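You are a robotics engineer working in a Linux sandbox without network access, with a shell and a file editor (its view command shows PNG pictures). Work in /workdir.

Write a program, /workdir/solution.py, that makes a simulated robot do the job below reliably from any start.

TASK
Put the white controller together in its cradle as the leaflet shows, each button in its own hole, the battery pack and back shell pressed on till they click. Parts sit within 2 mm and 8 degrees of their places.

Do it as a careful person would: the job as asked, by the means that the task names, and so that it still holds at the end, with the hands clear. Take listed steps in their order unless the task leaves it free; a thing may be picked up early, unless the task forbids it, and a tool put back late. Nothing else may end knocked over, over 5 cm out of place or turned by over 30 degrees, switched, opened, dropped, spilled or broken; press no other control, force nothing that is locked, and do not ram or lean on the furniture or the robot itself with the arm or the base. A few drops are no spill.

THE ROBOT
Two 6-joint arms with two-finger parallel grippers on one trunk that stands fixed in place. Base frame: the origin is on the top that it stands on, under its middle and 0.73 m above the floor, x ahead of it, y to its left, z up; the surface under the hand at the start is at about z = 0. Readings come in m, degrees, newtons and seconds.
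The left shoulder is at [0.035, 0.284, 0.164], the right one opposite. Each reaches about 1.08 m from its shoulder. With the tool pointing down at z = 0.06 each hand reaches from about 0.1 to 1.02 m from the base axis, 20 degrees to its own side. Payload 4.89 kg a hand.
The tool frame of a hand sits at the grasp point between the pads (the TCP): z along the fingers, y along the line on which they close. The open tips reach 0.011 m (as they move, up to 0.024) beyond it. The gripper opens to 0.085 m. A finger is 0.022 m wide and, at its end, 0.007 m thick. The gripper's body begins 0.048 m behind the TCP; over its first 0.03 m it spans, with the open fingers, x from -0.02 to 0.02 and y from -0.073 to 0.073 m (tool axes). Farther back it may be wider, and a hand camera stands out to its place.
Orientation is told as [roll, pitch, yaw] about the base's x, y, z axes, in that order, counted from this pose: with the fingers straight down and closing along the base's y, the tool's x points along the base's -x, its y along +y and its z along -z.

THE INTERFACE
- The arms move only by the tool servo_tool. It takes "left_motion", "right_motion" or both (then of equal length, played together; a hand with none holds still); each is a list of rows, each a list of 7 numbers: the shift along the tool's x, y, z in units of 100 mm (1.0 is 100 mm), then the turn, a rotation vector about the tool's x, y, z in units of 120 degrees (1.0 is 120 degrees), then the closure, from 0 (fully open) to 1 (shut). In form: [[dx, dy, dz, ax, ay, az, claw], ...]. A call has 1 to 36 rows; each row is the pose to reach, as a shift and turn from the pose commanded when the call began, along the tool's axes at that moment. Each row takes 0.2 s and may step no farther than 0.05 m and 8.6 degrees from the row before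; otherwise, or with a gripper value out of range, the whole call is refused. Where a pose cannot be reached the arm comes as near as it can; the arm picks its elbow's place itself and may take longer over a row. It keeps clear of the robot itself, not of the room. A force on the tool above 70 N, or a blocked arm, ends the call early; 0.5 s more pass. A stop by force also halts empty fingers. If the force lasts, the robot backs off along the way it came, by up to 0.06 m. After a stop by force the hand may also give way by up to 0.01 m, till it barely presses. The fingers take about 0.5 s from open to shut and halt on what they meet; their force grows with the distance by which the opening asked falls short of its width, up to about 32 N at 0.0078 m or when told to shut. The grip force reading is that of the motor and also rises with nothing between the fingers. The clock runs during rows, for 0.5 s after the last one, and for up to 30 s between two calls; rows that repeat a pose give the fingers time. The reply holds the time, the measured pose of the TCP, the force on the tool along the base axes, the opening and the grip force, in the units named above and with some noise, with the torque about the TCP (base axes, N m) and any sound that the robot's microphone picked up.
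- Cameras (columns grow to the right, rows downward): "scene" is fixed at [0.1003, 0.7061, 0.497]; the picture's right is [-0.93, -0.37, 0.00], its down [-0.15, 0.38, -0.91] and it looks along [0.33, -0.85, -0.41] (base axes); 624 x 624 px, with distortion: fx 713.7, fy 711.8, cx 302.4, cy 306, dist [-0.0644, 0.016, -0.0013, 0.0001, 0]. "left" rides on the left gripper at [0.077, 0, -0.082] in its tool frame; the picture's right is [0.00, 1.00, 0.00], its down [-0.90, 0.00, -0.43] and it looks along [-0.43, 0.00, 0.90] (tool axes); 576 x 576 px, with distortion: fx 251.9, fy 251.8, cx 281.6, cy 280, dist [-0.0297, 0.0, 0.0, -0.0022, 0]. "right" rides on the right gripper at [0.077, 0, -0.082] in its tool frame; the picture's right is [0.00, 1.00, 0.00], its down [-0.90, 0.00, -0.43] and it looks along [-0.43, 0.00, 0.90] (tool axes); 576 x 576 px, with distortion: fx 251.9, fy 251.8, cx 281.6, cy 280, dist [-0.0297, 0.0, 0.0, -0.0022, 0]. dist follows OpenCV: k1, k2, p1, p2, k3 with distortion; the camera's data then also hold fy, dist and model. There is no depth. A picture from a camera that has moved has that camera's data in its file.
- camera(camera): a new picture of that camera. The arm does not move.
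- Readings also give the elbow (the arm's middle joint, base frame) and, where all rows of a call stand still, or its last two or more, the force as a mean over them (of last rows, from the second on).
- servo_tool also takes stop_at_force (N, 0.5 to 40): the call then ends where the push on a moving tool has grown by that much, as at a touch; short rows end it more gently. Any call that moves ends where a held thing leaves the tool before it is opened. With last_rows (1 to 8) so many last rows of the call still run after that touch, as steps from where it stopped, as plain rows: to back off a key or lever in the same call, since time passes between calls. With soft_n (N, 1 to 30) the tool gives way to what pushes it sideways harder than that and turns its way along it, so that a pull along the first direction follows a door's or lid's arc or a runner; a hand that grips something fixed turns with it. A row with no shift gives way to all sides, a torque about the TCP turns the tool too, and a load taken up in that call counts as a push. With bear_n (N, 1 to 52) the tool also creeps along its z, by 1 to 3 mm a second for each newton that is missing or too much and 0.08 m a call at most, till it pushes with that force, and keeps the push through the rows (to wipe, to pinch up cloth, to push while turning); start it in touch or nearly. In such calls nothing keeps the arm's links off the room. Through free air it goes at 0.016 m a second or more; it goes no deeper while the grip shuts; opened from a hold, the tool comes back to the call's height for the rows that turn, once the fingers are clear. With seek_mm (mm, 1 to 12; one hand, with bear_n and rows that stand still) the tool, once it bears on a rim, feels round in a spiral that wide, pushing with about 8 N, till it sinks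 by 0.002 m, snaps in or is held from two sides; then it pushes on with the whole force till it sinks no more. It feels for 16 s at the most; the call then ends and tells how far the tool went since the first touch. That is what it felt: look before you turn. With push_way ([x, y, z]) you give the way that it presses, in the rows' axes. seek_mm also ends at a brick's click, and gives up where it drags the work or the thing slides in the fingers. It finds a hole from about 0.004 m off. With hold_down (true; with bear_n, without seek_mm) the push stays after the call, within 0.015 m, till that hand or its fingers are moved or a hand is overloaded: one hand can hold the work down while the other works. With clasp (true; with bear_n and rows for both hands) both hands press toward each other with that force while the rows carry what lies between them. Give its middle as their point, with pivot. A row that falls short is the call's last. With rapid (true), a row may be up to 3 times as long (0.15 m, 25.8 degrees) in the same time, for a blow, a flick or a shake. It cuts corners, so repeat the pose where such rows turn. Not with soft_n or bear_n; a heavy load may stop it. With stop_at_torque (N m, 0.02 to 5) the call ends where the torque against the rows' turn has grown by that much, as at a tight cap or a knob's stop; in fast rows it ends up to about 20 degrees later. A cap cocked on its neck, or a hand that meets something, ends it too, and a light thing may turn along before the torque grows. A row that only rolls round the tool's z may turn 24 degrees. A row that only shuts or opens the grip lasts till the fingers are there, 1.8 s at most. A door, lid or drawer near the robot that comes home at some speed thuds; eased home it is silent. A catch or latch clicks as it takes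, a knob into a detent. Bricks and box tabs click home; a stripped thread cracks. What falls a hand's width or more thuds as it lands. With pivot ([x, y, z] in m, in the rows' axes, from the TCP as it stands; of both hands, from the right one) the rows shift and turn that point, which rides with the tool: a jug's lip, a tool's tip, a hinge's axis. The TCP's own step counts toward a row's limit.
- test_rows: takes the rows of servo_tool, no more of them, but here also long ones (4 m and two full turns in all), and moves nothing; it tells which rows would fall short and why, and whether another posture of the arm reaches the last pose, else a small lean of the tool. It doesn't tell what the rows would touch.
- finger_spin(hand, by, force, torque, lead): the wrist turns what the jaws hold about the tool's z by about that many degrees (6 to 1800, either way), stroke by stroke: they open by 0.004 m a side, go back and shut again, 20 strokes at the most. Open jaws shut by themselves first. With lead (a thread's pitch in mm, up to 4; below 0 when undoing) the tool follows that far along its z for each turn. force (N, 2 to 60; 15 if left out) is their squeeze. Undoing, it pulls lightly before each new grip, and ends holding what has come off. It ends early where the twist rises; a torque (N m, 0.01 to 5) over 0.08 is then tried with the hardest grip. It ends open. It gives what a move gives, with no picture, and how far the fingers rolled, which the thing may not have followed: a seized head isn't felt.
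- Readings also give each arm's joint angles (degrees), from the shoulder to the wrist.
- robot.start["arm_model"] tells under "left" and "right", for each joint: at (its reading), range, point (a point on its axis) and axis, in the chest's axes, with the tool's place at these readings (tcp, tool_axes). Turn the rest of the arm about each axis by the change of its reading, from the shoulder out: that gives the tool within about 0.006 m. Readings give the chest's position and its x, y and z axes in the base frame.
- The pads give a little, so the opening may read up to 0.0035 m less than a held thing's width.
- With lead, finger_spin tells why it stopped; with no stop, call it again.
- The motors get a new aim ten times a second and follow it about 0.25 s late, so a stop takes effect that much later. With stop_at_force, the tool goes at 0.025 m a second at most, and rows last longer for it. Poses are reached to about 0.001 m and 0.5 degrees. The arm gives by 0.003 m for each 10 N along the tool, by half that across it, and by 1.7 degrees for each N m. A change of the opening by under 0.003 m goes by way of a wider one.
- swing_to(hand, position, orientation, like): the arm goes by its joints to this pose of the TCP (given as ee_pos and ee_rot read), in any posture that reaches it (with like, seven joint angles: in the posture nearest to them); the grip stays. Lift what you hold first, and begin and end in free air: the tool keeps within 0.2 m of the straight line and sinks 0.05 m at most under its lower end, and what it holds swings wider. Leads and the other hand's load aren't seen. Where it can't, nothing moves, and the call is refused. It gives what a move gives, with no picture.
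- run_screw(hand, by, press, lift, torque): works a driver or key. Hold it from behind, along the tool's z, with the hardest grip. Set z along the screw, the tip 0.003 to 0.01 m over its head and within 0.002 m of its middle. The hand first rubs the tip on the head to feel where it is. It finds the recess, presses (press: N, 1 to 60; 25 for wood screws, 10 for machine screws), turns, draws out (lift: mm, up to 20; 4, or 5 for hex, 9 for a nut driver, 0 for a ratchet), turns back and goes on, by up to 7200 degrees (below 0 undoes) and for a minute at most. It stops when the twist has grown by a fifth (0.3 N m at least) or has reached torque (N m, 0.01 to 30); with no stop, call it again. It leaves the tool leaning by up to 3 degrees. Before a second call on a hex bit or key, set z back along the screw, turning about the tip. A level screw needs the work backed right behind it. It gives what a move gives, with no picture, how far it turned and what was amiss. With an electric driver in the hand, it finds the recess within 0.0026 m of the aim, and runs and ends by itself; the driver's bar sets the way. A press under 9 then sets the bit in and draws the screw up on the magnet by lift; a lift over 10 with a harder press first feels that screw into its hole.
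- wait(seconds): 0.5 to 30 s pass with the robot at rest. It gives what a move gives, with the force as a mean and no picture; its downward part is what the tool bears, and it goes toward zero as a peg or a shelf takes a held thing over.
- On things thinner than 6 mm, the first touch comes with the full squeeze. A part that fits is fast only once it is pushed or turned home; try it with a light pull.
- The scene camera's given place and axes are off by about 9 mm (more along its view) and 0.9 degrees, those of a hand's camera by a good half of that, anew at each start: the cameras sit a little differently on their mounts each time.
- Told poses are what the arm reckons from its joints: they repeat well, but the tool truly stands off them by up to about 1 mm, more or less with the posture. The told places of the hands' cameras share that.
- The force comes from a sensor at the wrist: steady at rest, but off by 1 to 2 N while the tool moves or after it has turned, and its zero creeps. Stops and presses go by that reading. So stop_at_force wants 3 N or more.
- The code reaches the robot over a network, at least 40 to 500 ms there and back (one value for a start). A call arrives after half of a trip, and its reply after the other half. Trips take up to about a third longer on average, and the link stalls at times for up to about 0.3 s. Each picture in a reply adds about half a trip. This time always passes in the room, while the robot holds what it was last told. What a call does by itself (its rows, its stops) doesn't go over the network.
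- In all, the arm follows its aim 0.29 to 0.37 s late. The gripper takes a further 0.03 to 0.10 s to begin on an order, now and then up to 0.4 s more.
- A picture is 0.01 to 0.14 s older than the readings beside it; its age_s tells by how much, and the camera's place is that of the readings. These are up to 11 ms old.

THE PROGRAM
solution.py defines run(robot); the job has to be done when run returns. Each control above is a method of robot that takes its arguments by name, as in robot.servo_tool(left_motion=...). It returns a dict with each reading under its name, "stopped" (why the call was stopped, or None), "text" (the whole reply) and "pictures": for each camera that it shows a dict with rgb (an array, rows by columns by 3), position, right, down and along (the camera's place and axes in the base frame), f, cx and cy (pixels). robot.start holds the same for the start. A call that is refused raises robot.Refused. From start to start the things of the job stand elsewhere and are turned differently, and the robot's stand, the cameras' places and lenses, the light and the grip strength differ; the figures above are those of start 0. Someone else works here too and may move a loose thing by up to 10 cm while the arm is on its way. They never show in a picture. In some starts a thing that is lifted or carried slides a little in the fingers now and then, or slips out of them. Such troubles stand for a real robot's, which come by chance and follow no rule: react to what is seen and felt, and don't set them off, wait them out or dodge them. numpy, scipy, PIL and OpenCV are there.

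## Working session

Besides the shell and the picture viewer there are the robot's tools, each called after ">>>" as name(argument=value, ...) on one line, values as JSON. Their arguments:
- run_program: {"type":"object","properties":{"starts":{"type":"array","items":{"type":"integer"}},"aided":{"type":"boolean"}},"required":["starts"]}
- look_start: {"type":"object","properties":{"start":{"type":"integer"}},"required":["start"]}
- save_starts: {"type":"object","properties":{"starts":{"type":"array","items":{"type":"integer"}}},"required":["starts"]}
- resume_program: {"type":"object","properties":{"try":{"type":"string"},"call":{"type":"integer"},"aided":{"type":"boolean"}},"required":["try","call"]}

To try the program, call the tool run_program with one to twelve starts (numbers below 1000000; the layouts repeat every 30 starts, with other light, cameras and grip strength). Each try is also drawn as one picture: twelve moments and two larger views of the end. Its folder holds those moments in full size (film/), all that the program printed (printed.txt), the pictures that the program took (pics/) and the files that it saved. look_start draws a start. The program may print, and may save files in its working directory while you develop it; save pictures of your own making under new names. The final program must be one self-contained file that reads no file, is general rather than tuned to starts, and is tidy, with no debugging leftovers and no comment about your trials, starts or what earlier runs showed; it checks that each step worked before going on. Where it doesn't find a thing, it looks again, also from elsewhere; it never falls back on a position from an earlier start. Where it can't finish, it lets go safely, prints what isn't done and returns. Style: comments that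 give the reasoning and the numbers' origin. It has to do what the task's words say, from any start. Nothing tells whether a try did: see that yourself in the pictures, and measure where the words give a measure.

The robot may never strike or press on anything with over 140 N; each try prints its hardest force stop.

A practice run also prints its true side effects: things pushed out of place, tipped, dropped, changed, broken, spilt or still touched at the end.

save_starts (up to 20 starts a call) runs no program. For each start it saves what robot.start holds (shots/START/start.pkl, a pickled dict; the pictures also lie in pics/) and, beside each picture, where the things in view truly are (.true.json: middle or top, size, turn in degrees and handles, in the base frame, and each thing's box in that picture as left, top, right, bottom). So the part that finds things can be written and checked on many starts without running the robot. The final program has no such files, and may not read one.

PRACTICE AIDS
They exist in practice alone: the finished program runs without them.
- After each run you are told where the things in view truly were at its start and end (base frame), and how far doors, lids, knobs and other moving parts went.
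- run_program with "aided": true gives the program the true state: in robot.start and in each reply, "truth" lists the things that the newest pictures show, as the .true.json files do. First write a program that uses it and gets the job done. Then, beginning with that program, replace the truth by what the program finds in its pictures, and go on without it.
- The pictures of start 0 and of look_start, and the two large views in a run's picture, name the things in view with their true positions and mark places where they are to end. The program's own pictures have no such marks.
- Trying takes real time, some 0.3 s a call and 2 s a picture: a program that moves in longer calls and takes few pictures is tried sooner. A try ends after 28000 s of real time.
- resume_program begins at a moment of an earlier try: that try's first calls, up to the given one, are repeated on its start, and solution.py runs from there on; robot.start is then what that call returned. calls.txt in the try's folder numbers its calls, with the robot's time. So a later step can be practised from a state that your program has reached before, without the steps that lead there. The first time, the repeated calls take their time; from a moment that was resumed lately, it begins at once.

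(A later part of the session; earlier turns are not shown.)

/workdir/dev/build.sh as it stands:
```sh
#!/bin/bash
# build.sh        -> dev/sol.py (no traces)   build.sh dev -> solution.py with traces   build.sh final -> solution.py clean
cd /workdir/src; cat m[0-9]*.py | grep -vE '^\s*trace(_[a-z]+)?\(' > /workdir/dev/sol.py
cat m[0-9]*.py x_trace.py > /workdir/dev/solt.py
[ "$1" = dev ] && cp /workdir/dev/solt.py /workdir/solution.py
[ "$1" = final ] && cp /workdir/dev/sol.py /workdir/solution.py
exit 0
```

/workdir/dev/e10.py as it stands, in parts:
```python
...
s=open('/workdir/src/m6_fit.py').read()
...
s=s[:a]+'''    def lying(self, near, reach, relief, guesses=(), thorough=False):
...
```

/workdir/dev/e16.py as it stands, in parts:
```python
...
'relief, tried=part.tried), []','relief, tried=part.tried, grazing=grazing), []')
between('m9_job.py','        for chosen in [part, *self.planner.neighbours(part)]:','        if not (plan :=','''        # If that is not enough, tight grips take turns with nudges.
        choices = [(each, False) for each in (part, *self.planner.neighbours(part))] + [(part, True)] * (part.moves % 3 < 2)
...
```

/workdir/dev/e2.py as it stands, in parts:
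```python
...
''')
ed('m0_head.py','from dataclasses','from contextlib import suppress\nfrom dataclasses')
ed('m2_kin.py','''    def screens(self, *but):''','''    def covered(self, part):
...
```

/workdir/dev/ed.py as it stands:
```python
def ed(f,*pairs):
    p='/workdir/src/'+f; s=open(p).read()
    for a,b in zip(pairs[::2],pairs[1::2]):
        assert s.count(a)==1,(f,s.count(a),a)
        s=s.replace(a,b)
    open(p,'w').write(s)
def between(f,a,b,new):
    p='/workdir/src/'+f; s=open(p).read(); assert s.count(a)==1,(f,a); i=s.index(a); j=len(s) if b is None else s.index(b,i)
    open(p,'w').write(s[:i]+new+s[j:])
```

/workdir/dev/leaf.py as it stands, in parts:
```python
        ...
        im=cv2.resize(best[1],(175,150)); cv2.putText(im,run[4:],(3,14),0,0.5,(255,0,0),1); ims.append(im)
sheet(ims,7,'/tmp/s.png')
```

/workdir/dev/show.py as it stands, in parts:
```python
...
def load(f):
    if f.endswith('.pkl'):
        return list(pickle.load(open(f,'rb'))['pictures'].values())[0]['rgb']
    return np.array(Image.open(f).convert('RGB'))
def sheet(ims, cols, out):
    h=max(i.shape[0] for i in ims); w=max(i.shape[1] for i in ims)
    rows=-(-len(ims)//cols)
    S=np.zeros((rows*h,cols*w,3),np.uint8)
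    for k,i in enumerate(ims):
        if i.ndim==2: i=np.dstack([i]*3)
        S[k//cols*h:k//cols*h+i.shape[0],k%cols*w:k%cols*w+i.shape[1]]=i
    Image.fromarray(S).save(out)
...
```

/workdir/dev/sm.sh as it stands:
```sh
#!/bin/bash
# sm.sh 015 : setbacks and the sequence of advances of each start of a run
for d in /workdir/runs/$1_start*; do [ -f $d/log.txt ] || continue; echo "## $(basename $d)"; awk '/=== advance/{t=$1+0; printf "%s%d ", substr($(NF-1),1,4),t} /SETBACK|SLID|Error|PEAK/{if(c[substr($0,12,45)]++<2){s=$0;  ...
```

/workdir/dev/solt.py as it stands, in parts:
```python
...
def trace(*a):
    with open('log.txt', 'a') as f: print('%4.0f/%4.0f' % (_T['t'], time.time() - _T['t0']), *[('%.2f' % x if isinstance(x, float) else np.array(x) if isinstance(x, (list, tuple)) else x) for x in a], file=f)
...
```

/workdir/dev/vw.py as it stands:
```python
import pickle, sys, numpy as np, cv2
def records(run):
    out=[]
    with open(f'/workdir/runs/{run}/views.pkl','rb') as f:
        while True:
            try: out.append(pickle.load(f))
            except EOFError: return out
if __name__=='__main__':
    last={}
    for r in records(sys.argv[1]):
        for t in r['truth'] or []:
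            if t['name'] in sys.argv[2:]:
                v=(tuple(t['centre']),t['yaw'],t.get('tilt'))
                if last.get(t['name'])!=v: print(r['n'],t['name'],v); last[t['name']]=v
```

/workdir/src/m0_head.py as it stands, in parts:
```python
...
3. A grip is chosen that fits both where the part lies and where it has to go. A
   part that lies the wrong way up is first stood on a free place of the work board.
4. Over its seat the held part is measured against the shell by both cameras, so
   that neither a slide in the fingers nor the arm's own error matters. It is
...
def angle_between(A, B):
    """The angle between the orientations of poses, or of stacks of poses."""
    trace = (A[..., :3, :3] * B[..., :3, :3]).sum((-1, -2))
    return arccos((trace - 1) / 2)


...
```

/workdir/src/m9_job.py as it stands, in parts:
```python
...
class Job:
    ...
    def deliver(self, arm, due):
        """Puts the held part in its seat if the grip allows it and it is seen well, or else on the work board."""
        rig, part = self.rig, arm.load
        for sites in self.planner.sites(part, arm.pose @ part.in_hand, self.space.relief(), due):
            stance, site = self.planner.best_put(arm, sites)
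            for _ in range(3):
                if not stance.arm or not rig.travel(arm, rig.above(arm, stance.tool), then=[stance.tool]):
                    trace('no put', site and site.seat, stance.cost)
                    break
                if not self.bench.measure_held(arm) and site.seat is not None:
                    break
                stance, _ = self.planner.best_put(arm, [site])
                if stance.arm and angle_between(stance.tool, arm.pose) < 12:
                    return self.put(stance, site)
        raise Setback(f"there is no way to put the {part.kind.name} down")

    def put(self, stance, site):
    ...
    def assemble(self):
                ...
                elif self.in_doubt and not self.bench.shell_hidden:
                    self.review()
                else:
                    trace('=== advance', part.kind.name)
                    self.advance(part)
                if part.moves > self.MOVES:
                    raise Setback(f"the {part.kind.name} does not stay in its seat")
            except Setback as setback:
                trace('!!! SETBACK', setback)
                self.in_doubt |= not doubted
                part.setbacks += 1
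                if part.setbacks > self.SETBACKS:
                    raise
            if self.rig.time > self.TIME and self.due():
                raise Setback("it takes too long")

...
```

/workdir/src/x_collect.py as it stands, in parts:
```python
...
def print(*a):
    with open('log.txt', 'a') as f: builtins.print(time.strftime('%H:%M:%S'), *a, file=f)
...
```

>>> run_program(starts=[28,25,21,22,23,27], aided=true)

```text
start 28: the program ran to its end; ended at 1102 s after 494 calls; force stops 0; side effects: none; picture: runs/026_start28/film.png
truly, at the start (base frame, m): orange button middle [0.225, 0.222, 0.023], turned -109.0 degrees; teal button middle [0.395, 0.127, 0.023], turned -89.0 degrees; purple button middle [0.157, -0.225, 0.009], turned -61.0 degrees; pink button middle [0.318, 0.098, 0.023], turned -139.0 degrees; thumb stick middle [0.4, 0.206, 0.028], turned 175.0 degrees; thumb stick middle [0.137, -0.078, 0.014], turned -108.0 degrees; cross pad middle [0.312, 0.225, 0.023], turned 73.0 degrees; rumble motor middle [0.188, 0.193, 0.023], turned 162.0 degrees; rumble motor middle [0.203, 0.096, 0.023], turned -149.0 degrees; shoulder key middle [0.383, -0.267, 0.02], turned 173.0 degrees; shoulder key middle [0.454, -0.194, 0.015], turned 43.0 degrees; circuit board middle [0.397, -0.065, 0.029], turned -90.0 degrees; battery pack middle [0.187, -0.014, 0.019], turned 151.0 degrees; back shell middle [0.333, -0.385, 0.026], turned 73.0 degrees; controller leaflet middle [0.58, -0.065, 0.133], turned -90.0 degrees; front shell middle [0.266, -0.065, 0.041], turned -90.0 degrees
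truly, at the end (base frame, m): shoulder key middle [0.325, -0.113, 0.039], turned -90.0 degrees; shoulder key middle [0.325, -0.017, 0.039], turned -90.0 degrees; back shell middle [0.267, -0.065, 0.058], turned -90.0 degrees; front shell middle [0.267, -0.065, 0.041], turned -90.0 degrees; green work board middle [0.305, -0.065, 0.019], turned -90.0 degrees; controller leaflet middle [0.58, -0.065, 0.133], turned -90.0 degrees
The controller is put together.

start 25: the program ran to its end; ended at 1006 s after 569 calls; force stops 0; side effects: none; picture: runs/026_start25/film.png
truly, at the start (base frame, m): orange button middle [0.367, 0.385, 0.023], turned -90.0 degrees; teal button middle [0.359, 0.194, 0.023], turned -66.0 degrees; purple button middle [0.402, 0.311, 0.023], turned 99.0 degrees; pink button middle [0.371, 0.348, 0.023], turned -42.0 degrees; thumb stick middle [0.453, 0.173, 0.014], turned 24.0 degrees; thumb stick middle [0.17, 0.289, 0.028], turned -161.0 degrees; cross pad middle [0.264, 0.415, 0.014], turned -36.0 degrees; rumble motor middle [0.431, -0.047, 0.023], turned 9.0 degrees; rumble motor middle [0.171, 0.367, 0.023], turned 55.0 degrees; shoulder key middle [0.148, -0.123, 0.006], turned -49.0 degrees; shoulder key middle [0.138, 0.039, 0.006], turned -78.0 degrees; circuit board middle [0.397, 0.085, 0.029], turned -90.0 degrees; battery pack middle [0.144, -0.211, 0.013], turned -149.0 degrees; back shell middle [0.349, -0.228, 0.026], turned -61.0 degrees; controller leaflet middle [0.58, 0.085, 0.133], turned -90.0 degrees; front shell middle [0.266, 0.085, 0.041], turned -90.0 degrees
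truly, at the end (base frame, m): shoulder key middle [0.327, 0.04, 0.039], turned -89.0 degrees; shoulder key middle [0.324, 0.135, 0.039], turned -89.0 degrees; back shell middle [0.268, 0.086, 0.058], turned -89.0 degrees; front shell middle [0.268, 0.086, 0.041], turned -89.0 degrees; green work board middle [0.306, 0.085, 0.019], turned -90.0 degrees; controller leaflet middle [0.58, 0.085, 0.133], turned -90.0 degrees
The controller is put together.

start 21: the program ran to its end; ended at 1090 s after 531 calls; force stops 0; side effects: none; picture: runs/026_start21/film.png
truly, at the start (base frame, m): orange button middle [0.27, 0.285, 0.023], turned -73.0 degrees; teal button middle [0.209, 0.232, 0.013], turned -113.0 degrees; purple button middle [0.204, -0.169, 0.009], turned -160.0 degrees; pink button middle [0.364, 0.162, 0.023], turned 150.0 degrees; thumb stick middle [0.195, 0.28, 0.011], turned 117.0 degrees; thumb stick middle [0.416, 0.256, 0.028], turned -55.0 degrees; cross pad middle [0.348, 0.325, 0.009], turned 117.0 degrees; rumble motor middle [0.269, 0.32, 0.009], turned 113.0 degrees; rumble motor middle [0.218, 0.121, 0.023], turned -174.0 degrees; shoulder key middle [0.193, -0.261, 0.006], turned -178.0 degrees; shoulder key middle [0.197, 0.051, 0.006], turned -26.0 degrees; circuit board middle [0.447, -0.015, 0.029], turned -90.0 degrees; battery pack middle [0.337, -0.12, 0.019], turned -16.0 degrees; back shell middle [0.402, -0.239, 0.026], turned 93.0 degrees; controller leaflet middle [0.611, -0.066, 0.133], turned -90.0 degrees; green work board middle [0.355, -0.015, 0.019], turned -90.0 degrees
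truly, at the end (base frame, m): shoulder key middle [0.375, -0.062, 0.039], turned -89.0 degrees; shoulder key middle [0.374, 0.034, 0.039], turned -89.0 degrees; back shell middle [0.317, -0.015, 0.058], turned -90.0 degrees; front shell middle [0.317, -0.015, 0.041], turned -89.0 degrees; green work board middle [0.355, -0.015, 0.019], turned -90.0 degrees; controller leaflet middle [0.611, -0.066, 0.133], turned -90.0 degrees
The controller is put together.

start 22: the program ran to its end; ended at 1018 s after 526 calls; force stops 0; side effects: none; picture: runs/026_start22/film.png
truly, at the start (base frame, m): orange button middle [0.201, 0.038, 0.006], turned -95.0 degrees; teal button middle [0.354, 0.207, 0.023], turned -19.0 degrees; purple button middle [0.194, 0.326, 0.009], turned -109.0 degrees; pink button middle [0.274, 0.183, 0.023], turned -43.0 degrees; thumb stick middle [0.271, 0.379, 0.014], turned -100.0 degrees; thumb stick middle [0.218, -0.02, 0.028], turned 148.0 degrees; cross pad middle [0.236, 0.261, 0.023], turned 174.0 degrees; rumble motor middle [0.188, 0.283, 0.009], turned 150.0 degrees; rumble motor middle [0.494, 0.15, 0.023], turned -33.0 degrees; shoulder key middle [0.361, -0.151, 0.02], turned 33.0 degrees; shoulder key middle [0.222, -0.265, 0.02], turned 71.0 degrees; circuit board middle [0.447, 0.035, 0.029], turned -90.0 degrees; battery pack middle [0.4, -0.236, 0.019], turned -135.0 degrees; back shell middle [0.169, -0.154, 0.02], turned -89.0 degrees; controller leaflet middle [0.629, 0.027, 0.133], turned -89.0 degrees; front shell middle [0.316, 0.035, 0.041], turned -90.0 degrees
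truly, at the end (base frame, m): thumb stick middle [0.318, 0.055, 0.031], turned 82.0 degrees; back shell middle [0.316, 0.035, 0.058], turned -90.0 degrees; front shell middle [0.317, 0.035, 0.041], turned -89.0 degrees; green work board middle [0.355, 0.035, 0.019], turned -90.0 degrees; controller leaflet middle [0.629, 0.027, 0.133], turned -89.0 degrees
The controller is put together.

start 23: the program ran to its end; ended at 908 s after 516 calls; force stops 0; side effects: none; picture: runs/026_start23/film.png
truly, at the start (base frame, m): orange button middle [0.458, 0.202, 0.006], turned -87.0 degrees; teal button middle [0.328, 0.282, 0.023], turned 139.0 degrees; purple button middle [0.133, 0.294, 0.009], turned 179.0 degrees; pink button middle [0.254, 0.187, 0.023], turned 82.0 degrees; thumb stick middle [0.126, 0.234, 0.014], turned 148.0 degrees; thumb stick middle [0.121, 0.07, 0.014], turned 162.0 degrees; cross pad middle [0.188, 0.322, 0.023], turned -156.0 degrees; rumble motor middle [0.429, 0.133, 0.023], turned 131.0 degrees; rumble motor middle [0.384, 0.325, 0.023], turned -157.0 degrees; shoulder key middle [0.125, 0.14, 0.006], turned 120.0 degrees; shoulder key middle [0.214, -0.063, 0.02], turned 31.0 degrees; circuit board middle [0.397, 0.035, 0.029], turned -90.0 degrees; battery pack middle [0.376, -0.064, 0.019], turned -15.0 degrees; back shell middle [0.344, -0.238, 0.026], turned 81.0 degrees; controller leaflet middle [0.58, 0.035, 0.133], turned -90.0 degrees; front shell middle [0.266, 0.035, 0.041], turned -90.0 degrees
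truly, at the end (base frame, m): shoulder key middle [0.325, -0.011, 0.039], turned -90.0 degrees; back shell middle [0.267, 0.036, 0.058], turned -90.0 degrees; front shell middle [0.267, 0.036, 0.041], turned -90.0 degrees; green work board middle [0.305, 0.035, 0.019], turned -90.0 degrees; controller leaflet middle [0.58, 0.035, 0.133], turned -90.0 degrees
The controller is put together.

start 27: the program ran to its end; ended at 887 s after 467 calls; force stops 0; side effects: none; picture: runs/026_start27/film.png
truly, at the start (base frame, m): orange button middle [0.43, 0.155, 0.023], turned 51.0 degrees; teal button middle [0.135, 0.259, 0.009], turned 19.0 degrees; purple button middle [0.229, 0.262, 0.023], turned 32.0 degrees; pink button middle [0.144, -0.059, 0.009], turned 140.0 degrees; thumb stick middle [0.298, 0.235, 0.028], turned 84.0 degrees; thumb stick middle [0.376, 0.238, 0.028], turned 100.0 degrees; cross pad middle [0.438, 0.242, 0.023], turned 16.0 degrees; rumble motor middle [0.184, 0.163, 0.023], turned 30.0 degrees; rumble motor middle [0.408, 0.085, 0.023], turned 21.0 degrees; shoulder key middle [0.282, -0.301, 0.02], turned 157.0 degrees; shoulder key middle [0.175, 0.019, 0.02], turned 140.0 degrees; circuit board middle [0.397, -0.015, 0.029], turned -90.0 degrees; battery pack middle [0.156, -0.184, 0.013], turned -90.0 degrees; back shell middle [0.328, -0.19, 0.026], turned 87.0 degrees; controller leaflet middle [0.574, -0.013, 0.133], turned -89.0 degrees
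truly, at the end (base frame, m): shoulder key middle [0.324, 0.034, 0.039], turned -90.0 degrees; shoulder key middle [0.324, -0.062, 0.039], turned -90.0 degrees; back shell middle [0.266, -0.015, 0.058], turned -90.0 degrees; front shell middle [0.266, -0.015, 0.041], turned -90.0 degrees; green work board middle [0.305, -0.015, 0.019], turned -90.0 degrees; controller leaflet middle [0.574, -0.013, 0.133], turned -89.0 degrees
The controller is put together.
```

```bash
cd /workdir; dev/sm.sh 026; grep -h "WAY OUT" runs/026*/log.txt; cd dev; python ver.py 026
```

```text
## 026_start21
teal71 pink149 purp192 oran247 
    256 !!! SETBACK the orange button is not where it was seen
oran267 oran322 oran377 thum444 thum486 thum545 thum590 cros637 shou705 shou759 rumb798 rumb857 circ916 batt965 back1015 back1056 [press] 
   1090 END PEAK MB 580 cpu 142
## 026_start22
teal70 pink142 purp190 
    225 !!! SETBACK there is no free way to the purple button
purp235 oran291 oran339 oran391 thum444 thum494 cros547 teal610 shou625 shou677 rumb728 rumb771 circ826 batt876 batt917 [press] back942 back987 [press] 
   1018 END PEAK MB 599 cpu 126
## 026_start23
teal64 pink130 purp168 oran219 oran260 
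    291 !!! SETBACK the orange button has left the fingers
oran307 oran349 thum400 thum438 cros478 shou577 shou616 rumb667 rumb704 circ749 batt794 shou839 back849 
    908 END PEAK MB 582 cpu 129
## 026_start25
teal103 pink170 purp214 oran254 thum312 thum352 
    381 !!! SETBACK the thumb stick is not where it was seen
thum389 cros433 cros501 shou561 shou611 shou654 shou698 rumb736 rumb783 circ837 batt878 batt935 [press] back955 
   1006 END PEAK MB 566 cpu 137
## 026_start27
teal75 teal145 pink153 purp198 oran246 thum304 thum352 cros394 shou454 shou509 rumb562 rumb605 circ660 batt716 back772 back822 back857 [press] 
    887 END PEAK MB 597 cpu 117
## 026_start28
teal89 pink165 purp216 oran282 
    332 !!! SETBACK the fingers shut to 0 mm, not on the orange button's 12
oran342 oran389 thum449 thum497 cros551 shou616 shou671 shou724 rumb783 rumb827 circ900 batt954 back1014 back1065 [press] 
   1102 END PEAK MB 572 cpu 133
 983/1168 WAY OUT [-9.66 -2.59  1.  ]
026_start21 14 156 but 0.7/1/0 but 0.7/1/0 but 0.6/1/0 but 0.9/1/0 sti 0.3/0/0 sti 0.1/0/0 pad 1.3/0/0 key 0.8/0/0 key 0.2/0/0 mot 1.0/0/0 mot 1.6/0/-1 boa 1.5/0/0 pac 1.6/0/0 she 1.7/0/-1 snaps 2
026_start22 14 144 but 0.9/1/0 but 0.5/1/0 but 1.3/1/0 but 0.6/1/0 sti 1.3/0/0 sti 0.9/0/0 pad 0.5/0/-1 key 0.2/0/-1 key 1.3/0/-1 mot 0.9/0/-1 mot 0.9/0/0 boa 0.5/0/0 pac 0.6/0/0 she 1.4/0/-1 snaps 2
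026_start23 14 150 but 0.4/1/0 but 1.1/1/0 but 0.4/2/0 but 1.4/1/0 sti 0.4/0/0 sti 0.4/0/0 pad 0.6/0/1 key 1.0/0/0 key 1.4/0/0 mot 1.1/0/0 mot 0.7/0/0 boa 2.6/0/0 pac 2.6/0/0 she 0.0/0/0 snaps 2
026_start25 14 153 but 1.4/1/0 but 0.7/1/0 but 1.0/1/0 but 0.7/1/0 sti 0.3/0/0 sti 0.1/0/0 pad 0.9/0/1 key 1.0/0/0 key 1.2/0/0 mot 1.0/66/0 mot 1.5/0/0 boa 0.5/0/1 pac 0.6/0/0 she 0.0/0/0 snaps 2
026_start27 14 137 but 1.1/2/0 but 0.4/1/0 but 1.1/1/0 but 1.1/1/0 sti 0.6/0/0 sti 1.2/0/0 pad 1.2/0/1 key 1.0/0/0 key 1.0/0/0 mot 0.7/0/0 mot 1.3/0/0 boa 1.7/0/0 pac 1.8/0/0 she 1.4/0/0 snaps 2
026_start28 14 145 but 0.4/1/0 but 0.4/1/0 but 0.4/1/0 but 0.4/1/0 sti 0.4/0/0 sti 0.4/0/0 pad 0.4/0/0 key 0.0/0/0 key 0.0/0/0 mot 0.6/0/0 mot 1.2/0/1 boa 1.4/0/0 pac 1.5/0/0 she 1.4/0/0 snaps 2
```

```bash
cd /workdir && cat dev/ver.py; grep -n "rumble" runs/026_start25/log.txt | cut -c1-170 | head -24; echo; grep -h "circuit board\|battery" runs/026_start23/log.txt | grep -v JUDGE | cut -c1-170 | tail -12
```

```text
import glob,sys,pickle,numpy as np
from vw import records
N={'teal button':[(11,59,35.8)],'pink button':[(-2,46,35.8)],'purple button':[(11,33,35.8)],'orange button':[(24,46,35.8)],'thumb stick':[(-12,20,31),(-12,-20,31)],'cross pad':[(11,-46,36)],'shoulder key':[(44.6,48,39),(44.6,-48,39)],'rumble motor':[(-47,56,41.6),(-47,-56,41.6)],'circuit board':[(6,0,51)],'battery pack':[(0,0,52.4)],'back shell':[(-13.4,0,58)]}
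for d in sorted(glob.glob('/workdir/runs/%s_*'%sys.argv[1])):
    R=records(d.split('/')[-1]); last={}; sh=None
    for r in R:
        ts=r['truth'] or []; sh=next((t for t in ts if t['name']=='front shell'),sh)
        for t in ts if sh else []:
            if t['name'] in N:
                a=np.radians(sh['yaw']+90); v=(np.array(t['centre'])-sh['centre'])*1000; p=np.array([v[0]*np.cos(a)+v[1]*np.sin(a)-13.4,-v[0]*np.sin(a)+v[1]*np.cos(a),t['centre'][2]*1000])
                for k,s in enumerate(N[t['name']]):
                    if (e:=np.linalg.norm(p-s))<12:
                        per={'cross pad':90,'rumble motor':180,'battery pack':180}.get(t['name'],360); y=0 if 'button' in t['name'] or 'stick' in t['name'] else (t['yaw']-sh['yaw']+per/2)%per-per/2
                        last[t['name'],k]=(e,t.get('tilt') or 0,y,r['n'])
    print(d[-11:],len(last),len(R),' '.join('%s %.1f/%d/%d'%(k[0].split()[-1][:3],*v[:3]) for k,v in last.items()),'snaps',open(d+'/log.txt').read().count('snap'))
38: 103/ 200 identified 0.78 rumble motor [ 151.  -131.9   22.8] tilt 0 yaw 9 TRUE err [ 0.1  0.3 -0.1] tilt 0 yaw 9.0
40: 103/ 200 identified 0.66 rumble motor [-108.5  281.8   23.3] tilt 0 yaw 55 TRUE err [ 0.3 -0.2  0.3] tilt 0 yaw 55.0
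385: 736/ 911 === advance rumble motor
388: 745/ 919 measured 2 score 0.77 rival 0.27 agree 0.92 rumble motor [ 131.2 -138.5   23.2] tilt 0 yaw 7 TRUE err [0.  0.5 0.3] tilt 57 yaw 9.0
389: 745/ 919 JUDGE rumble motor None [197.19  82.84]
399: 772/ 948 held rumble motor [0.91 0.88] doubt 0.11 moved [ 0.12  0.64  0.05 -0.06  0.5  -0.13] gap 26.9
400: 772/ 948 held rumble motor [-47.5 -55.9  62.6] tilt 1 yaw -90 TRUE err [-0.7  0.5  0.6] tilt 57 yaw -89.0
407: 783/ 960 check score 0.86 doubt 0.13 agree 0.75 rumble motor [-46.8 -55.1  41.6] tilt 0 yaw -90 TRUE err [-1.   0.2  0.7] tilt 64 yaw -89.0
408: 783/ 960 JUDGE rumble motor 1 [0.89 0.07]
409: 783/ 960 === advance rumble motor
412: 791/ 968 measured 2 score 0.81 rival 0.43 agree 0.84 rumble motor [-98.5 284.   23.3] tilt 0 yaw 51 TRUE err [ 0.4 -0.1  0.3] tilt 8 yaw 54.0
413: 791/ 968 JUDGE rumble motor None [234.4   38.61]
423: 814/ 990 held rumble motor [1.07 1.01] doubt 0.16 moved [-0.59 -0.17  0.02 -0.15  1.29 -0.53] gap 18.1
424: 814/ 990 held rumble motor [-47.4  56.8  64.2] tilt 1 yaw 91 TRUE err [-0.6  0.1  0.2] tilt 5 yaw 93.0
431: 825/1001 check score 0.91 doubt 0.18 agree 0.91 rumble motor [-47.1  56.1  41.6] tilt 0 yaw -90 TRUE err [-0.3  0.4 -0.3] tilt 0 yaw 91.0
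432: 825/1001 JUDGE rumble motor 0 [0.18 0.07]
454: 837/1013 check score 0.75 doubt 0.13 agree 0.75 rumble motor [-46.6 -55.2  41.5] tilt 0 yaw -90 TRUE err [-0.9  0.2  0.6] tilt 65 yaw -89.0
455: 837/1013 JUDGE rumble motor 1 [0.86 0.31]
456: 837/1013 check score 0.88 doubt 0.13 agree 0.78 rumble motor [-47.2  56.1  41.6] tilt 0 yaw -91 TRUE err [-0.3  0.5 -0.3] tilt 0 yaw 91.0
457: 837/1013 JUDGE rumble motor 0 [0.25 0.53]
492: 878/1061 check score 0.78 doubt 0.13 agree 0.69 rumble motor [-46.6 -55.2  41.4] tilt 0 yaw -90 TRUE err [-0.9  0.2  0.4] tilt 65 yaw -89.0
493: 878/1061 JUDGE rumble motor 1 [0.88 0.35]
494: 878/1062 check score 0.87 doubt 0.13 agree 0.70 rumble motor [-47.2  56.1  41.5] tilt 0 yaw -90 TRUE err [-0.3  0.4 -0.4] tilt 0 yaw 91.0
495: 878/1062 JUDGE rumble motor 0 [0.19 0.32]

  64/ 173 identified 1.05 battery pack [ 96.3 -98.6  19.9] tilt 0 yaw -15 TRUE err [0.5 0.5 0.8] tilt 0 yaw -15.0
 749/ 966 === advance circuit board
 757/ 975 measured 2 score 0.87 rival 0.67 agree 1.00 circuit board [117.2  -0.3  28.8] tilt 0 yaw -90 TRUE err [ 0.3 -0.2 -0.4] tilt 0 yaw -90.0
 776/ 995 held circuit board [0.67 0.66] doubt 0.12 moved [-1.23  0.39  0.21  0.15 -0.22  0.2 ] gap 12.7
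 776/ 995 held circuit board [ 5.7 -0.8 68.1] tilt 0 yaw -90 TRUE err [ 0.8 -0.8 -0.1] tilt 0 yaw -90.0
 787/1007 check score 0.81 doubt 0.11 agree 0.81 circuit board [ 5.2 -0.2 51. ] tilt 0 yaw -90 TRUE err [ 0.2 -1.3 -0.1] tilt 0 yaw -90.0
 794/1015 check score 0.79 doubt 0.11 agree 1.00 circuit board [ 5.3  0.5 51.2] tilt 1 yaw -91 TRUE err [ 0.4 -0.5  0.1] tilt 0 yaw -90.0
 794/1015 === advance battery pack
 801/1023 measured 2 score 0.99 rival 0.82 agree 1.00 battery pack [ 96.5 -98.7  19.5] tilt 0 yaw -15 TRUE err [0.7 0.4 0.3] tilt 0 yaw -15.0
 822/1046 held battery pack [1.38 1.34] doubt 0.08 moved [-0.42 -0.73  0.09 -0.03  0.11  0.36] gap 46.0
 822/1046 held battery pack [-0.7 -1.2 68.1] tilt 0 yaw -90 TRUE err [ 0.3 -1.3 -0.1] tilt 0 yaw -90.0
 831/1058 check score 1.23 doubt 0.10 agree 1.00 battery pack [-1.4 -0.3 52.6] tilt 0 yaw -90 TRUE err [ 0.7 -0.4  0.5] tilt 0 yaw -90.0
```

```bash
cd /workdir/dev && cat > ver2.py <<'E'
import glob,sys,numpy as np
from vw import records
np.set_printoptions(precision=1,suppress=True)
for d in sorted(sum((glob.glob('/workdir/runs/%s_*'%a) for a in sys.argv[1:]),[])):
    R=records(d.split('/')[-1]); out={}
    for r in R:
        ts=r['truth'] or []; sh=next((t for t in ts if t['name']=='front shell'),None)
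        for t in ts if sh else []:
            if t['name'] in('circuit board','battery pack','back shell'):
                a=np.radians(sh['yaw']+90); v=(np.array(t['centre'])-sh['centre'])*1000; p=np.array([v[0]*np.cos(a)+v[1]*np.sin(a)-13.5,-v[0]*np.sin(a)+v[1]*np.cos(a),t['centre'][2]*1000])
                if np.hypot(*p[:2])<20 and p[2]<{'c':53,'b':55 if 'pack' in t['name'] else 61}[t['name'][0]]: out.setdefault(t['name'],[]).append(p)
    print(d[-11:],*['%s n%d %s last %s'%(k[:4],len(v),np.mean(v,0),v[-1][:2]) for k,v in out.items() if k!='back shell'])
E
python ver2.py 020 021 026
```

```text
020_start32 circ n20 [ 5.5 -1.  51. ] last [ 5.5 -1. ] batt n11 [-0.5 -1.  52. ] last [-0.5 -1. ]
020_start33 circ n22 [ 5.5 -0.3 51. ] last [ 5.5 -0.3] batt n13 [-0.5 -0.2 52. ] last [-0.5 -0.2]
020_start45 circ n25 [ 5.5  0.  51. ] last [5.5 0. ] batt n16 [-0.5  0.  52.2] last [-0.5  0. ]
020_start49 circ n72 [ 5.5 -0.2 49.4] last [ 5.5 -0.3] batt n61 [-0.5 -0.1 50.5] last [-0.5  0.1]
020_start67 circ n32 [ 5.1 -0.2 51. ] last [5.5 0. ] batt n13 [-0.2  0.  52.3] last [-0.5  0. ]
020_start71 circ n22 [ 5.9  0.  51. ] last [5.5 0. ] batt n13 [ 0.2  0.  52. ] last [-0.5  0. ]
020_start77 circ n29 [ 5.5  0.7 51. ] last [5.5 0.7] batt n20 [-0.3  0.8 52.2] last [-0.5  0.8]
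021_start34 circ n22 [ 5.5  0.3 51. ] last [5.5 0.3] batt n13 [-0.5 -0.5 52. ] last [-0.5 -0.5]
021_start35 circ n22 [ 5.5  0.  51. ] last [5.5 0. ] batt n13 [-0.5  0.3 52.3] last [-0.5  0. ]
021_start40 circ n20 [ 5.5  0.2 51. ] last [5.5 0.7] batt n11 [-0.5  0.8 52. ] last [-0.5  0.8]
021_start42 circ n22 [ 5.5  0.  51. ] last [5.5 0. ] batt n13 [-0.5  0.  52. ] last [-0.5  0. ]
021_start43 circ n37 [ 5.5 -0.5 51. ] last [5.5 0. ] batt n20 [-0.5  0.  52. ] last [-0.5  0. ]
021_start46 circ n22 [ 5.1  0.4 51. ] last [4.5 0.4] batt n13 [-1.2  0.6 52.3] last [-1.5  0.6]
021_start49 circ n22 [ 5.5  0.  51. ] last [5.5 0. ] batt n11 [-0.1  0.  52.4] last [-0.5  0. ]
026_start21 circ n22 [ 4.5  0.7 51. ] last [4.5 0.7] batt n13 [-1.5  0.8 52. ] last [-1.5  0.8]
026_start22 circ n22 [ 5.5 -0.3 51. ] last [ 5.5 -0.3] batt n13 [-0.5 -0.2 52.3] last [-0.5 -0.2]
026_start23 circ n22 [ 4.8 -0.6 51. ] last [ 3.5 -1. ] batt n13 [-1.7 -1.  52. ] last [-2.5 -1. ]
026_start25 circ n20 [ 5.8  0.1 51. ] last [ 5.5 -0.3] batt n11 [-0.  -0.2 52.4] last [-0.5 -0.2]
026_start27 circ n29 [ 4.5  1.  51. ] last [4.5 1. ] batt n20 [-1.5  1.  52. ] last [-1.5  1. ]
026_start28 circ n22 [ 4.5  0.  51. ] last [4.5 0. ] batt n13 [-1.5  0.  52. ] last [-1.5  0. ]
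```

```bash
cd /workdir && grep -n "CIRCUIT_BOARD = \|BATTERY_PACK = \|BACK_SHELL = " -A3 src/m5_kinds.py | cut -c1-170; for r in 019 020 021 022 023 026; do echo "run $r: $(grep -o 'CIRCUIT, \[shift([^)]*)' runs/${r}_*/solution.py | head -1 | cut -d: -f2)"; for k in "circuit board" "battery pack"; do for d in runs/${r}_*; do grep "check score.*$k" $d/log.txt | tail -1 | sed -E 's/.*(board|pack) \[ *([-0-9.]+) +([-0-9.]+).*TRUE.*/\2,\3/' | cut -c1-12; done | tr '\n' ' '; echo; done; done
```

```text
163:CIRCUIT_BOARD = Kind("circuit board", CIRCUIT, {GREEN: 0.6},
164-                     [pinch("x", (19, 0, 6.3), (13, 14, 9.4)),
165-                      pinch("y", (19, 0, 6.3), (13, 14, 9.4), price=12)],  # held this way it droops
166-                     [shift(5, 0, 45.5)], entry=7, drop=2, sides=range(0, 360, 60), tilts=(18,), twins=OVER[2:])
167:BATTERY_PACK = Kind("battery pack", BATTERY, {YELLOW: 0.8},
168-                    [pinch(axis, (0, 0, 5), (30, 46, 10)) for axis in "xy"],
169-                    [shift(-1, 0, 47.5)], entry=3.5, drop=1, turns=2,
170-                    rests=((90, 0), (180, 0)), sides=range(0, 180, 45), twins=OVER[:1],
--
172:BACK_SHELL = Kind("back shell", BACK, {WHITE: 0.9},
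173-                  [pinch(axis, (-1, 0, 17.8), (40, 56, 6.8)) for axis in "xy"],
174-                  [shift(0, 0, RIM)], entry=5.5, drop=2, sides=range(0, 360, 60), tilts=(18,), twins=OVER[2:],
175-                  presses=((-5, 0, 23.7), (-7, 58, 14.4), (-7, -58, 14.4), (34, 0, 14.4)),
run 019: 
5.6,-0.2 5.3,0. 5.5,0.1 5.7,-0. 5.6,0.1 5.5,0.6 5.6,0.1 
-0.4,-0.1 -0.2,0.2 -0.3,-0.2 -0.1,-0.1 -0.4,0.3 -0.1,0.1 -0.3,0. 
run 020: 
5.5,-0.5 5.6,-0. 5.4,0.1 5.7,-0.3 4.5,-0.2 5.4,-0.3 5.7,-0.1 
-0.2,-0.3 -0.3,-0.2 -0.4,-0.1 -0.3,-0.1 -0.1,0.2 -0.2,-0.1 -0.,0.5 
run 021: 
5.7,0. 5.6,-0.3 5.7,-0.1 5.4,-0.5 5.3,-0.6 5.5,0.2 5.4,-0.1 
-0.3,0.1 -0.2,0. -0.2,0.4 -0.3,-0.4 -0.4,0.2 -0.1,0.4 -0.2,0.1 
run 022: 
5.1,-0.1 5.,-0.1 5.2,0.1 
-0.7,-0.2 -0.9,-0.2 -1.1,-0.6 
run 023: 
4.9,0.1 5.4,0.1 5.2,0.5 
-1.1,0.2 -0.3,0.1 -0.6,0.5 
run 026: 
4.8,0.2 5.1,-0.2 5.3,0.5 5.3,0.2 4.7,0.1 4.8,-0.2 
-1.3,0.3 -0.8,-0.3 -1.4,-0.3 -0.5,-0.3 -1.2,0.1 -1.1,-0.1 
```

View /workdir/runs/025_start25/film.png

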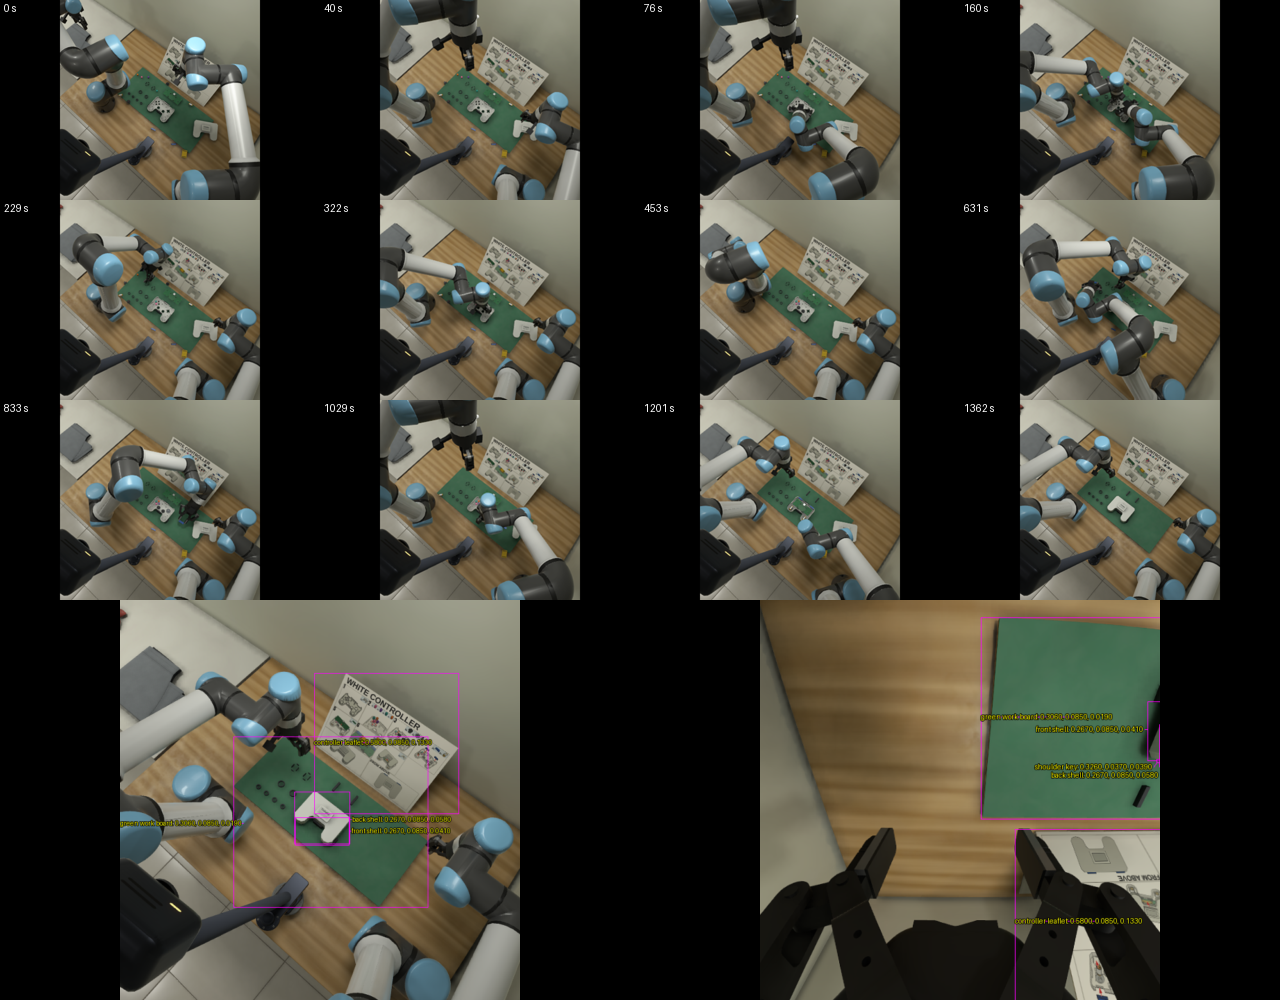

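```bash
cd /workdir/dev && cat > cs.py <<'E'
# cs.py RUN t0 t1 [every] [size] : contact sheet of the program's pictures between two times
import sys,glob,cv2,numpy as np
from show import load,sheet
d='/workdir/runs/'+sys.argv[1]; t0,t1=map(float,sys.argv[2:4]); ev=int((sys.argv[4:]+[1])[0]); sz=int((sys.argv[5:]+[180])[0])
ts=[float(l.split()[1]) for l in open(d+'/calls.txt') if 'camera' in l]; fs=sorted(glob.glob(d+'/pics/*.png'),key=lambda f:int(f.split('/')[-1].split('_')[0]))[-len(ts):]
ims=[]
for t,f in [(t,f) for t,f in zip(ts,fs) if t0<=t<=t1][::ev]:
    i=cv2.resize(load(f)[::-1,::-1],(sz,sz),interpolation=cv2.INTER_AREA); cv2.putText(i,'%d %s'%(t,f.split('/')[-1][:5]),(3,14),0,0.45,(255,255,0),1); ims.append(i)
sheet(ims,1290//sz,'/tmp/s.png'); print(len(ims))
E
python cs.py 025_start25 370 900 2 180
```

```text
29
```

View /tmp/s.png

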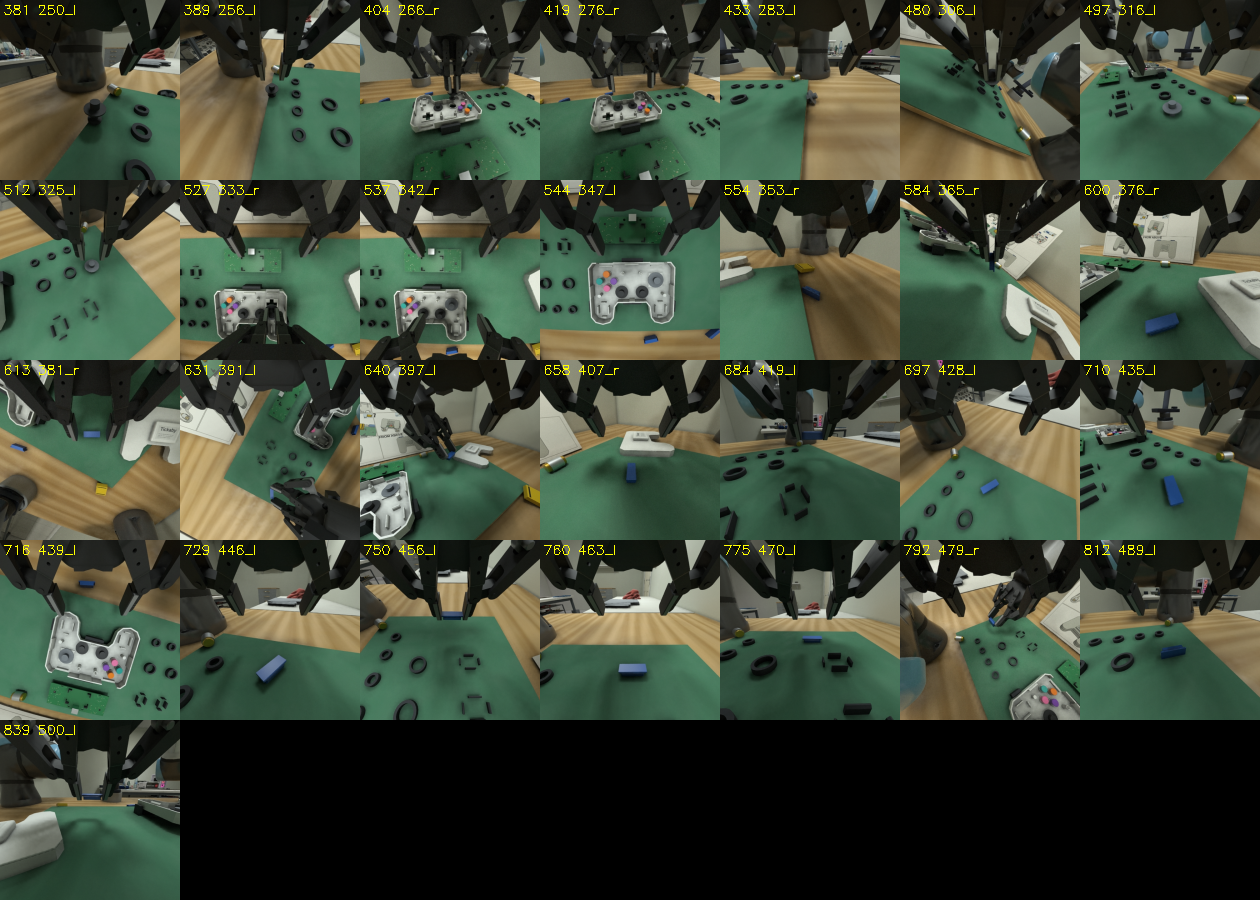

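```bash
cd /workdir && grep -n "SHOULDER_KEY = " -A5 src/m5_kinds.py | cut -c1-150; grep -h "shoulder key\|plan " runs/026_start25/log.txt | awk '$1+0>=561 && $1+0<=736' | grep -v "JUDGE\|===\|doubt" | cut -c1-150; cd runs/025_start25/pics; ls *.png | awk -F_ '$1>=353 && $1<=500' | tr '\n' ' ' | sed 's/.png//g; s/_left/l/g; s/_right/r/g'
```

```text
154:SHOULDER_KEY = Kind("shoulder key", KEY, {BLUE: 0.8},
155-                    [pinch("x", (3.25, 0, 6.9), (8.9, 29, 11.5)), pinch("z", (3.2, 0, 6.35), (7, 27, 12.7)),
156-                     pinch("y", (0, 0, 6.7), (2.4, 35, 12)), pinch("y", (4.5, 0, 6.9), (6.5, 29, 11.5))],
157-                    [shift(41.3, y, FLOOR) for y in (48, -48)], entry=14, drop=5,
158-                    rests=((90, 0), (90, 180), (180, 0)), sides=range(0, 360, 60), twins=OVER)
159-RUMBLE_MOTOR = Kind("rumble motor", MOTOR, {BRASS: 0.3, STEEL: 0.45},
 571/ 727 measured 2 score 1.06 rival 0.91 agree 0.98 shoulder key [-138.1 -205.6    6.4] tilt 180 yaw -50 TRUE err [-0.4  0.5  0.4] tilt 180 yaw -49.
 571/ 732 plan right w 9 costs 4.5 8.4 0.7 open 21 21 lean 30 45 seat None
 603/ 761 held shoulder key [  -1.4 -191.9   72.2] tilt 110 yaw -0 TRUE err [-0.2 -0.3  0.2] tilt 109 yaw 2.0
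 622/ 782 measured 2 score 1.09 rival 0.84 agree 1.00 shoulder key [ -12.1 -200.3   18.6] tilt 90 yaw 22 TRUE err [-0.6  0.   0.7] tilt 90 yaw 23.0
 622/ 783 plan right w 35 costs 7.5 4.3 0.6 open 47 47 lean 45 45 seat None
 646/ 808 held shoulder key [  18.6 -171.9   63.1] tilt 1 yaw 60 TRUE err [0.3 0.2 0.1] tilt 1 yaw 62.0
 662/ 827 measured 2 score 0.94 rival 0.90 agree 1.00 shoulder key [  17.8 -172.4   20.4] tilt 0 yaw 60 TRUE err [-0.4  0.7  0.5] tilt 0 yaw 62.0
 662/ 828 plan left w 9 costs 1.1 0.7 0.3 open 21 21 lean 0 0 seat 1
 686/ 851 held shoulder key [ 43.7 -47.5  65. ] tilt 0 yaw -90 TRUE err [-0.8  0.2  0. ] tilt 1 yaw -88.0
 708/ 879 measured 2 score 1.07 rival 0.99 agree 0.98 shoulder key [-143.4  -43.3    6.2] tilt 0 yaw -79 TRUE err [0.  0.6 0.3] tilt 0 yaw -78.0
 708/ 880 plan left w 35 costs 5.2 4.1 4.9 open 47 47 lean 0 0 seat 0
 726/ 899 held shoulder key [43.7 48.6 62.6] tilt 0 yaw -90 TRUE err [-0.3  0.3  0.7] tilt 0 yaw -88.0
353r 358r 365r 366l 376r 378r 381r 390r 391l 396r 397l 405r 407r 412l 419l 420r 428l 430l 435l 437l 439l 442l 446l 448l 456l 457r 463l 467l 470l 478l 479r 487l 489l 491l 500l 
```

```bash
cd /workdir/dev && cat > zb.py <<'E'
# zb.py RUN n... : zoom on the largest blue blob nearest the middle
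import sys,glob,cv2,numpy as np
from show import load,sheet
ims=[]
for n in sys.argv[2:]:
    f=glob.glob('/workdir/runs/%s/pics/%s_*.png'%(sys.argv[1],n))[0]; i=load(f)[::-1,::-1].copy(); a=i.astype(int)
    m=((a[...,2]>1.5*a[...,0]+5)&(a[...,2]>1.25*a[...,1])).astype(np.uint8); k,_,st,c=cv2.connectedComponentsWithStats(m)
    j=1+np.argmax(st[1:,4]/(1+np.hypot(*(c[1:]-288).T)/80)**2); z=cv2.resize(cv2.getRectSubPix(i,(130,130),tuple(map(float,c[j]))),(210,210),interpolation=cv2.INTER_CUBIC)
    z=(255*(z/255)**0.7).astype(np.uint8); cv2.putText(z,n,(3,14),0,0.5,(255,255,0),1); ims.append(z)
sheet(ims,6,'/tmp/s.png')
E
python zb.py 025_start25 376 378 381 390 396 397 405 407 412 419 428 430 435 437 442 446 448 456 463 467 470 478 487 489
```

```text
(no output)
```

View /tmp/s.png

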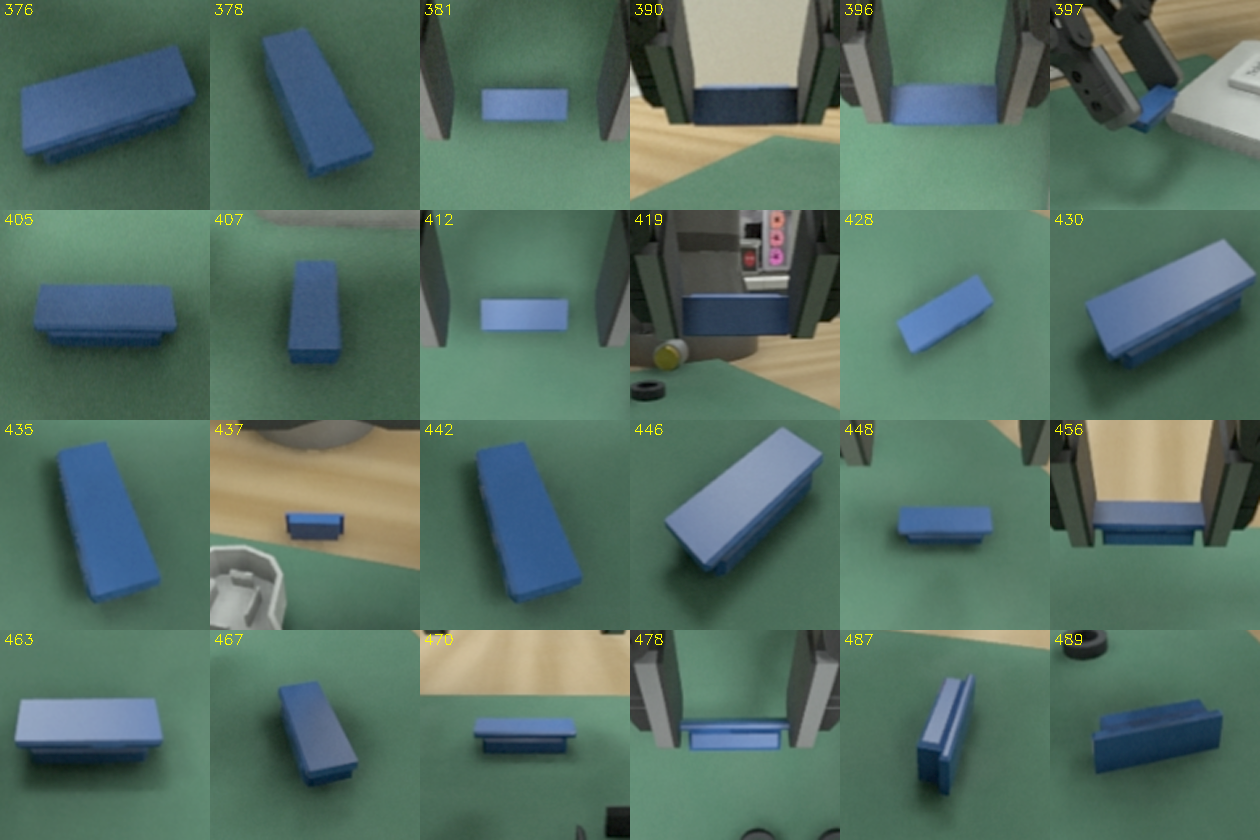

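```bash
cd /workdir/dev && python - <<'E'
from ed import ed
ed('m9_job.py', '''                trace('!!! SETBACK', setback)
''', '''                trace('!!! SETBACK', setback)
                print(f"Setback: {setback}.")
''', '''                if stance.arm and angle_between(stance.tool, arm.pose) < 12:
                    return self.put(stance, site)
''', '''                if stance.arm and angle_between(stance.tool, arm.pose) < 12:
                    return self.put(stance, site)
                trace('no put after measuring', stance.cost)
''')
ed('m0_head.py', '''   part that lies the wrong way up is first stood on a free place of the work board.
''', '''   part that lies the wrong way up is first stood on a free place of the work board,
   and one that reaches under the shell is drawn out sideways before it is lifted.
''')
E
./build.sh dev; cd ..; python -c "import solution"
```

```text
(no output)
```

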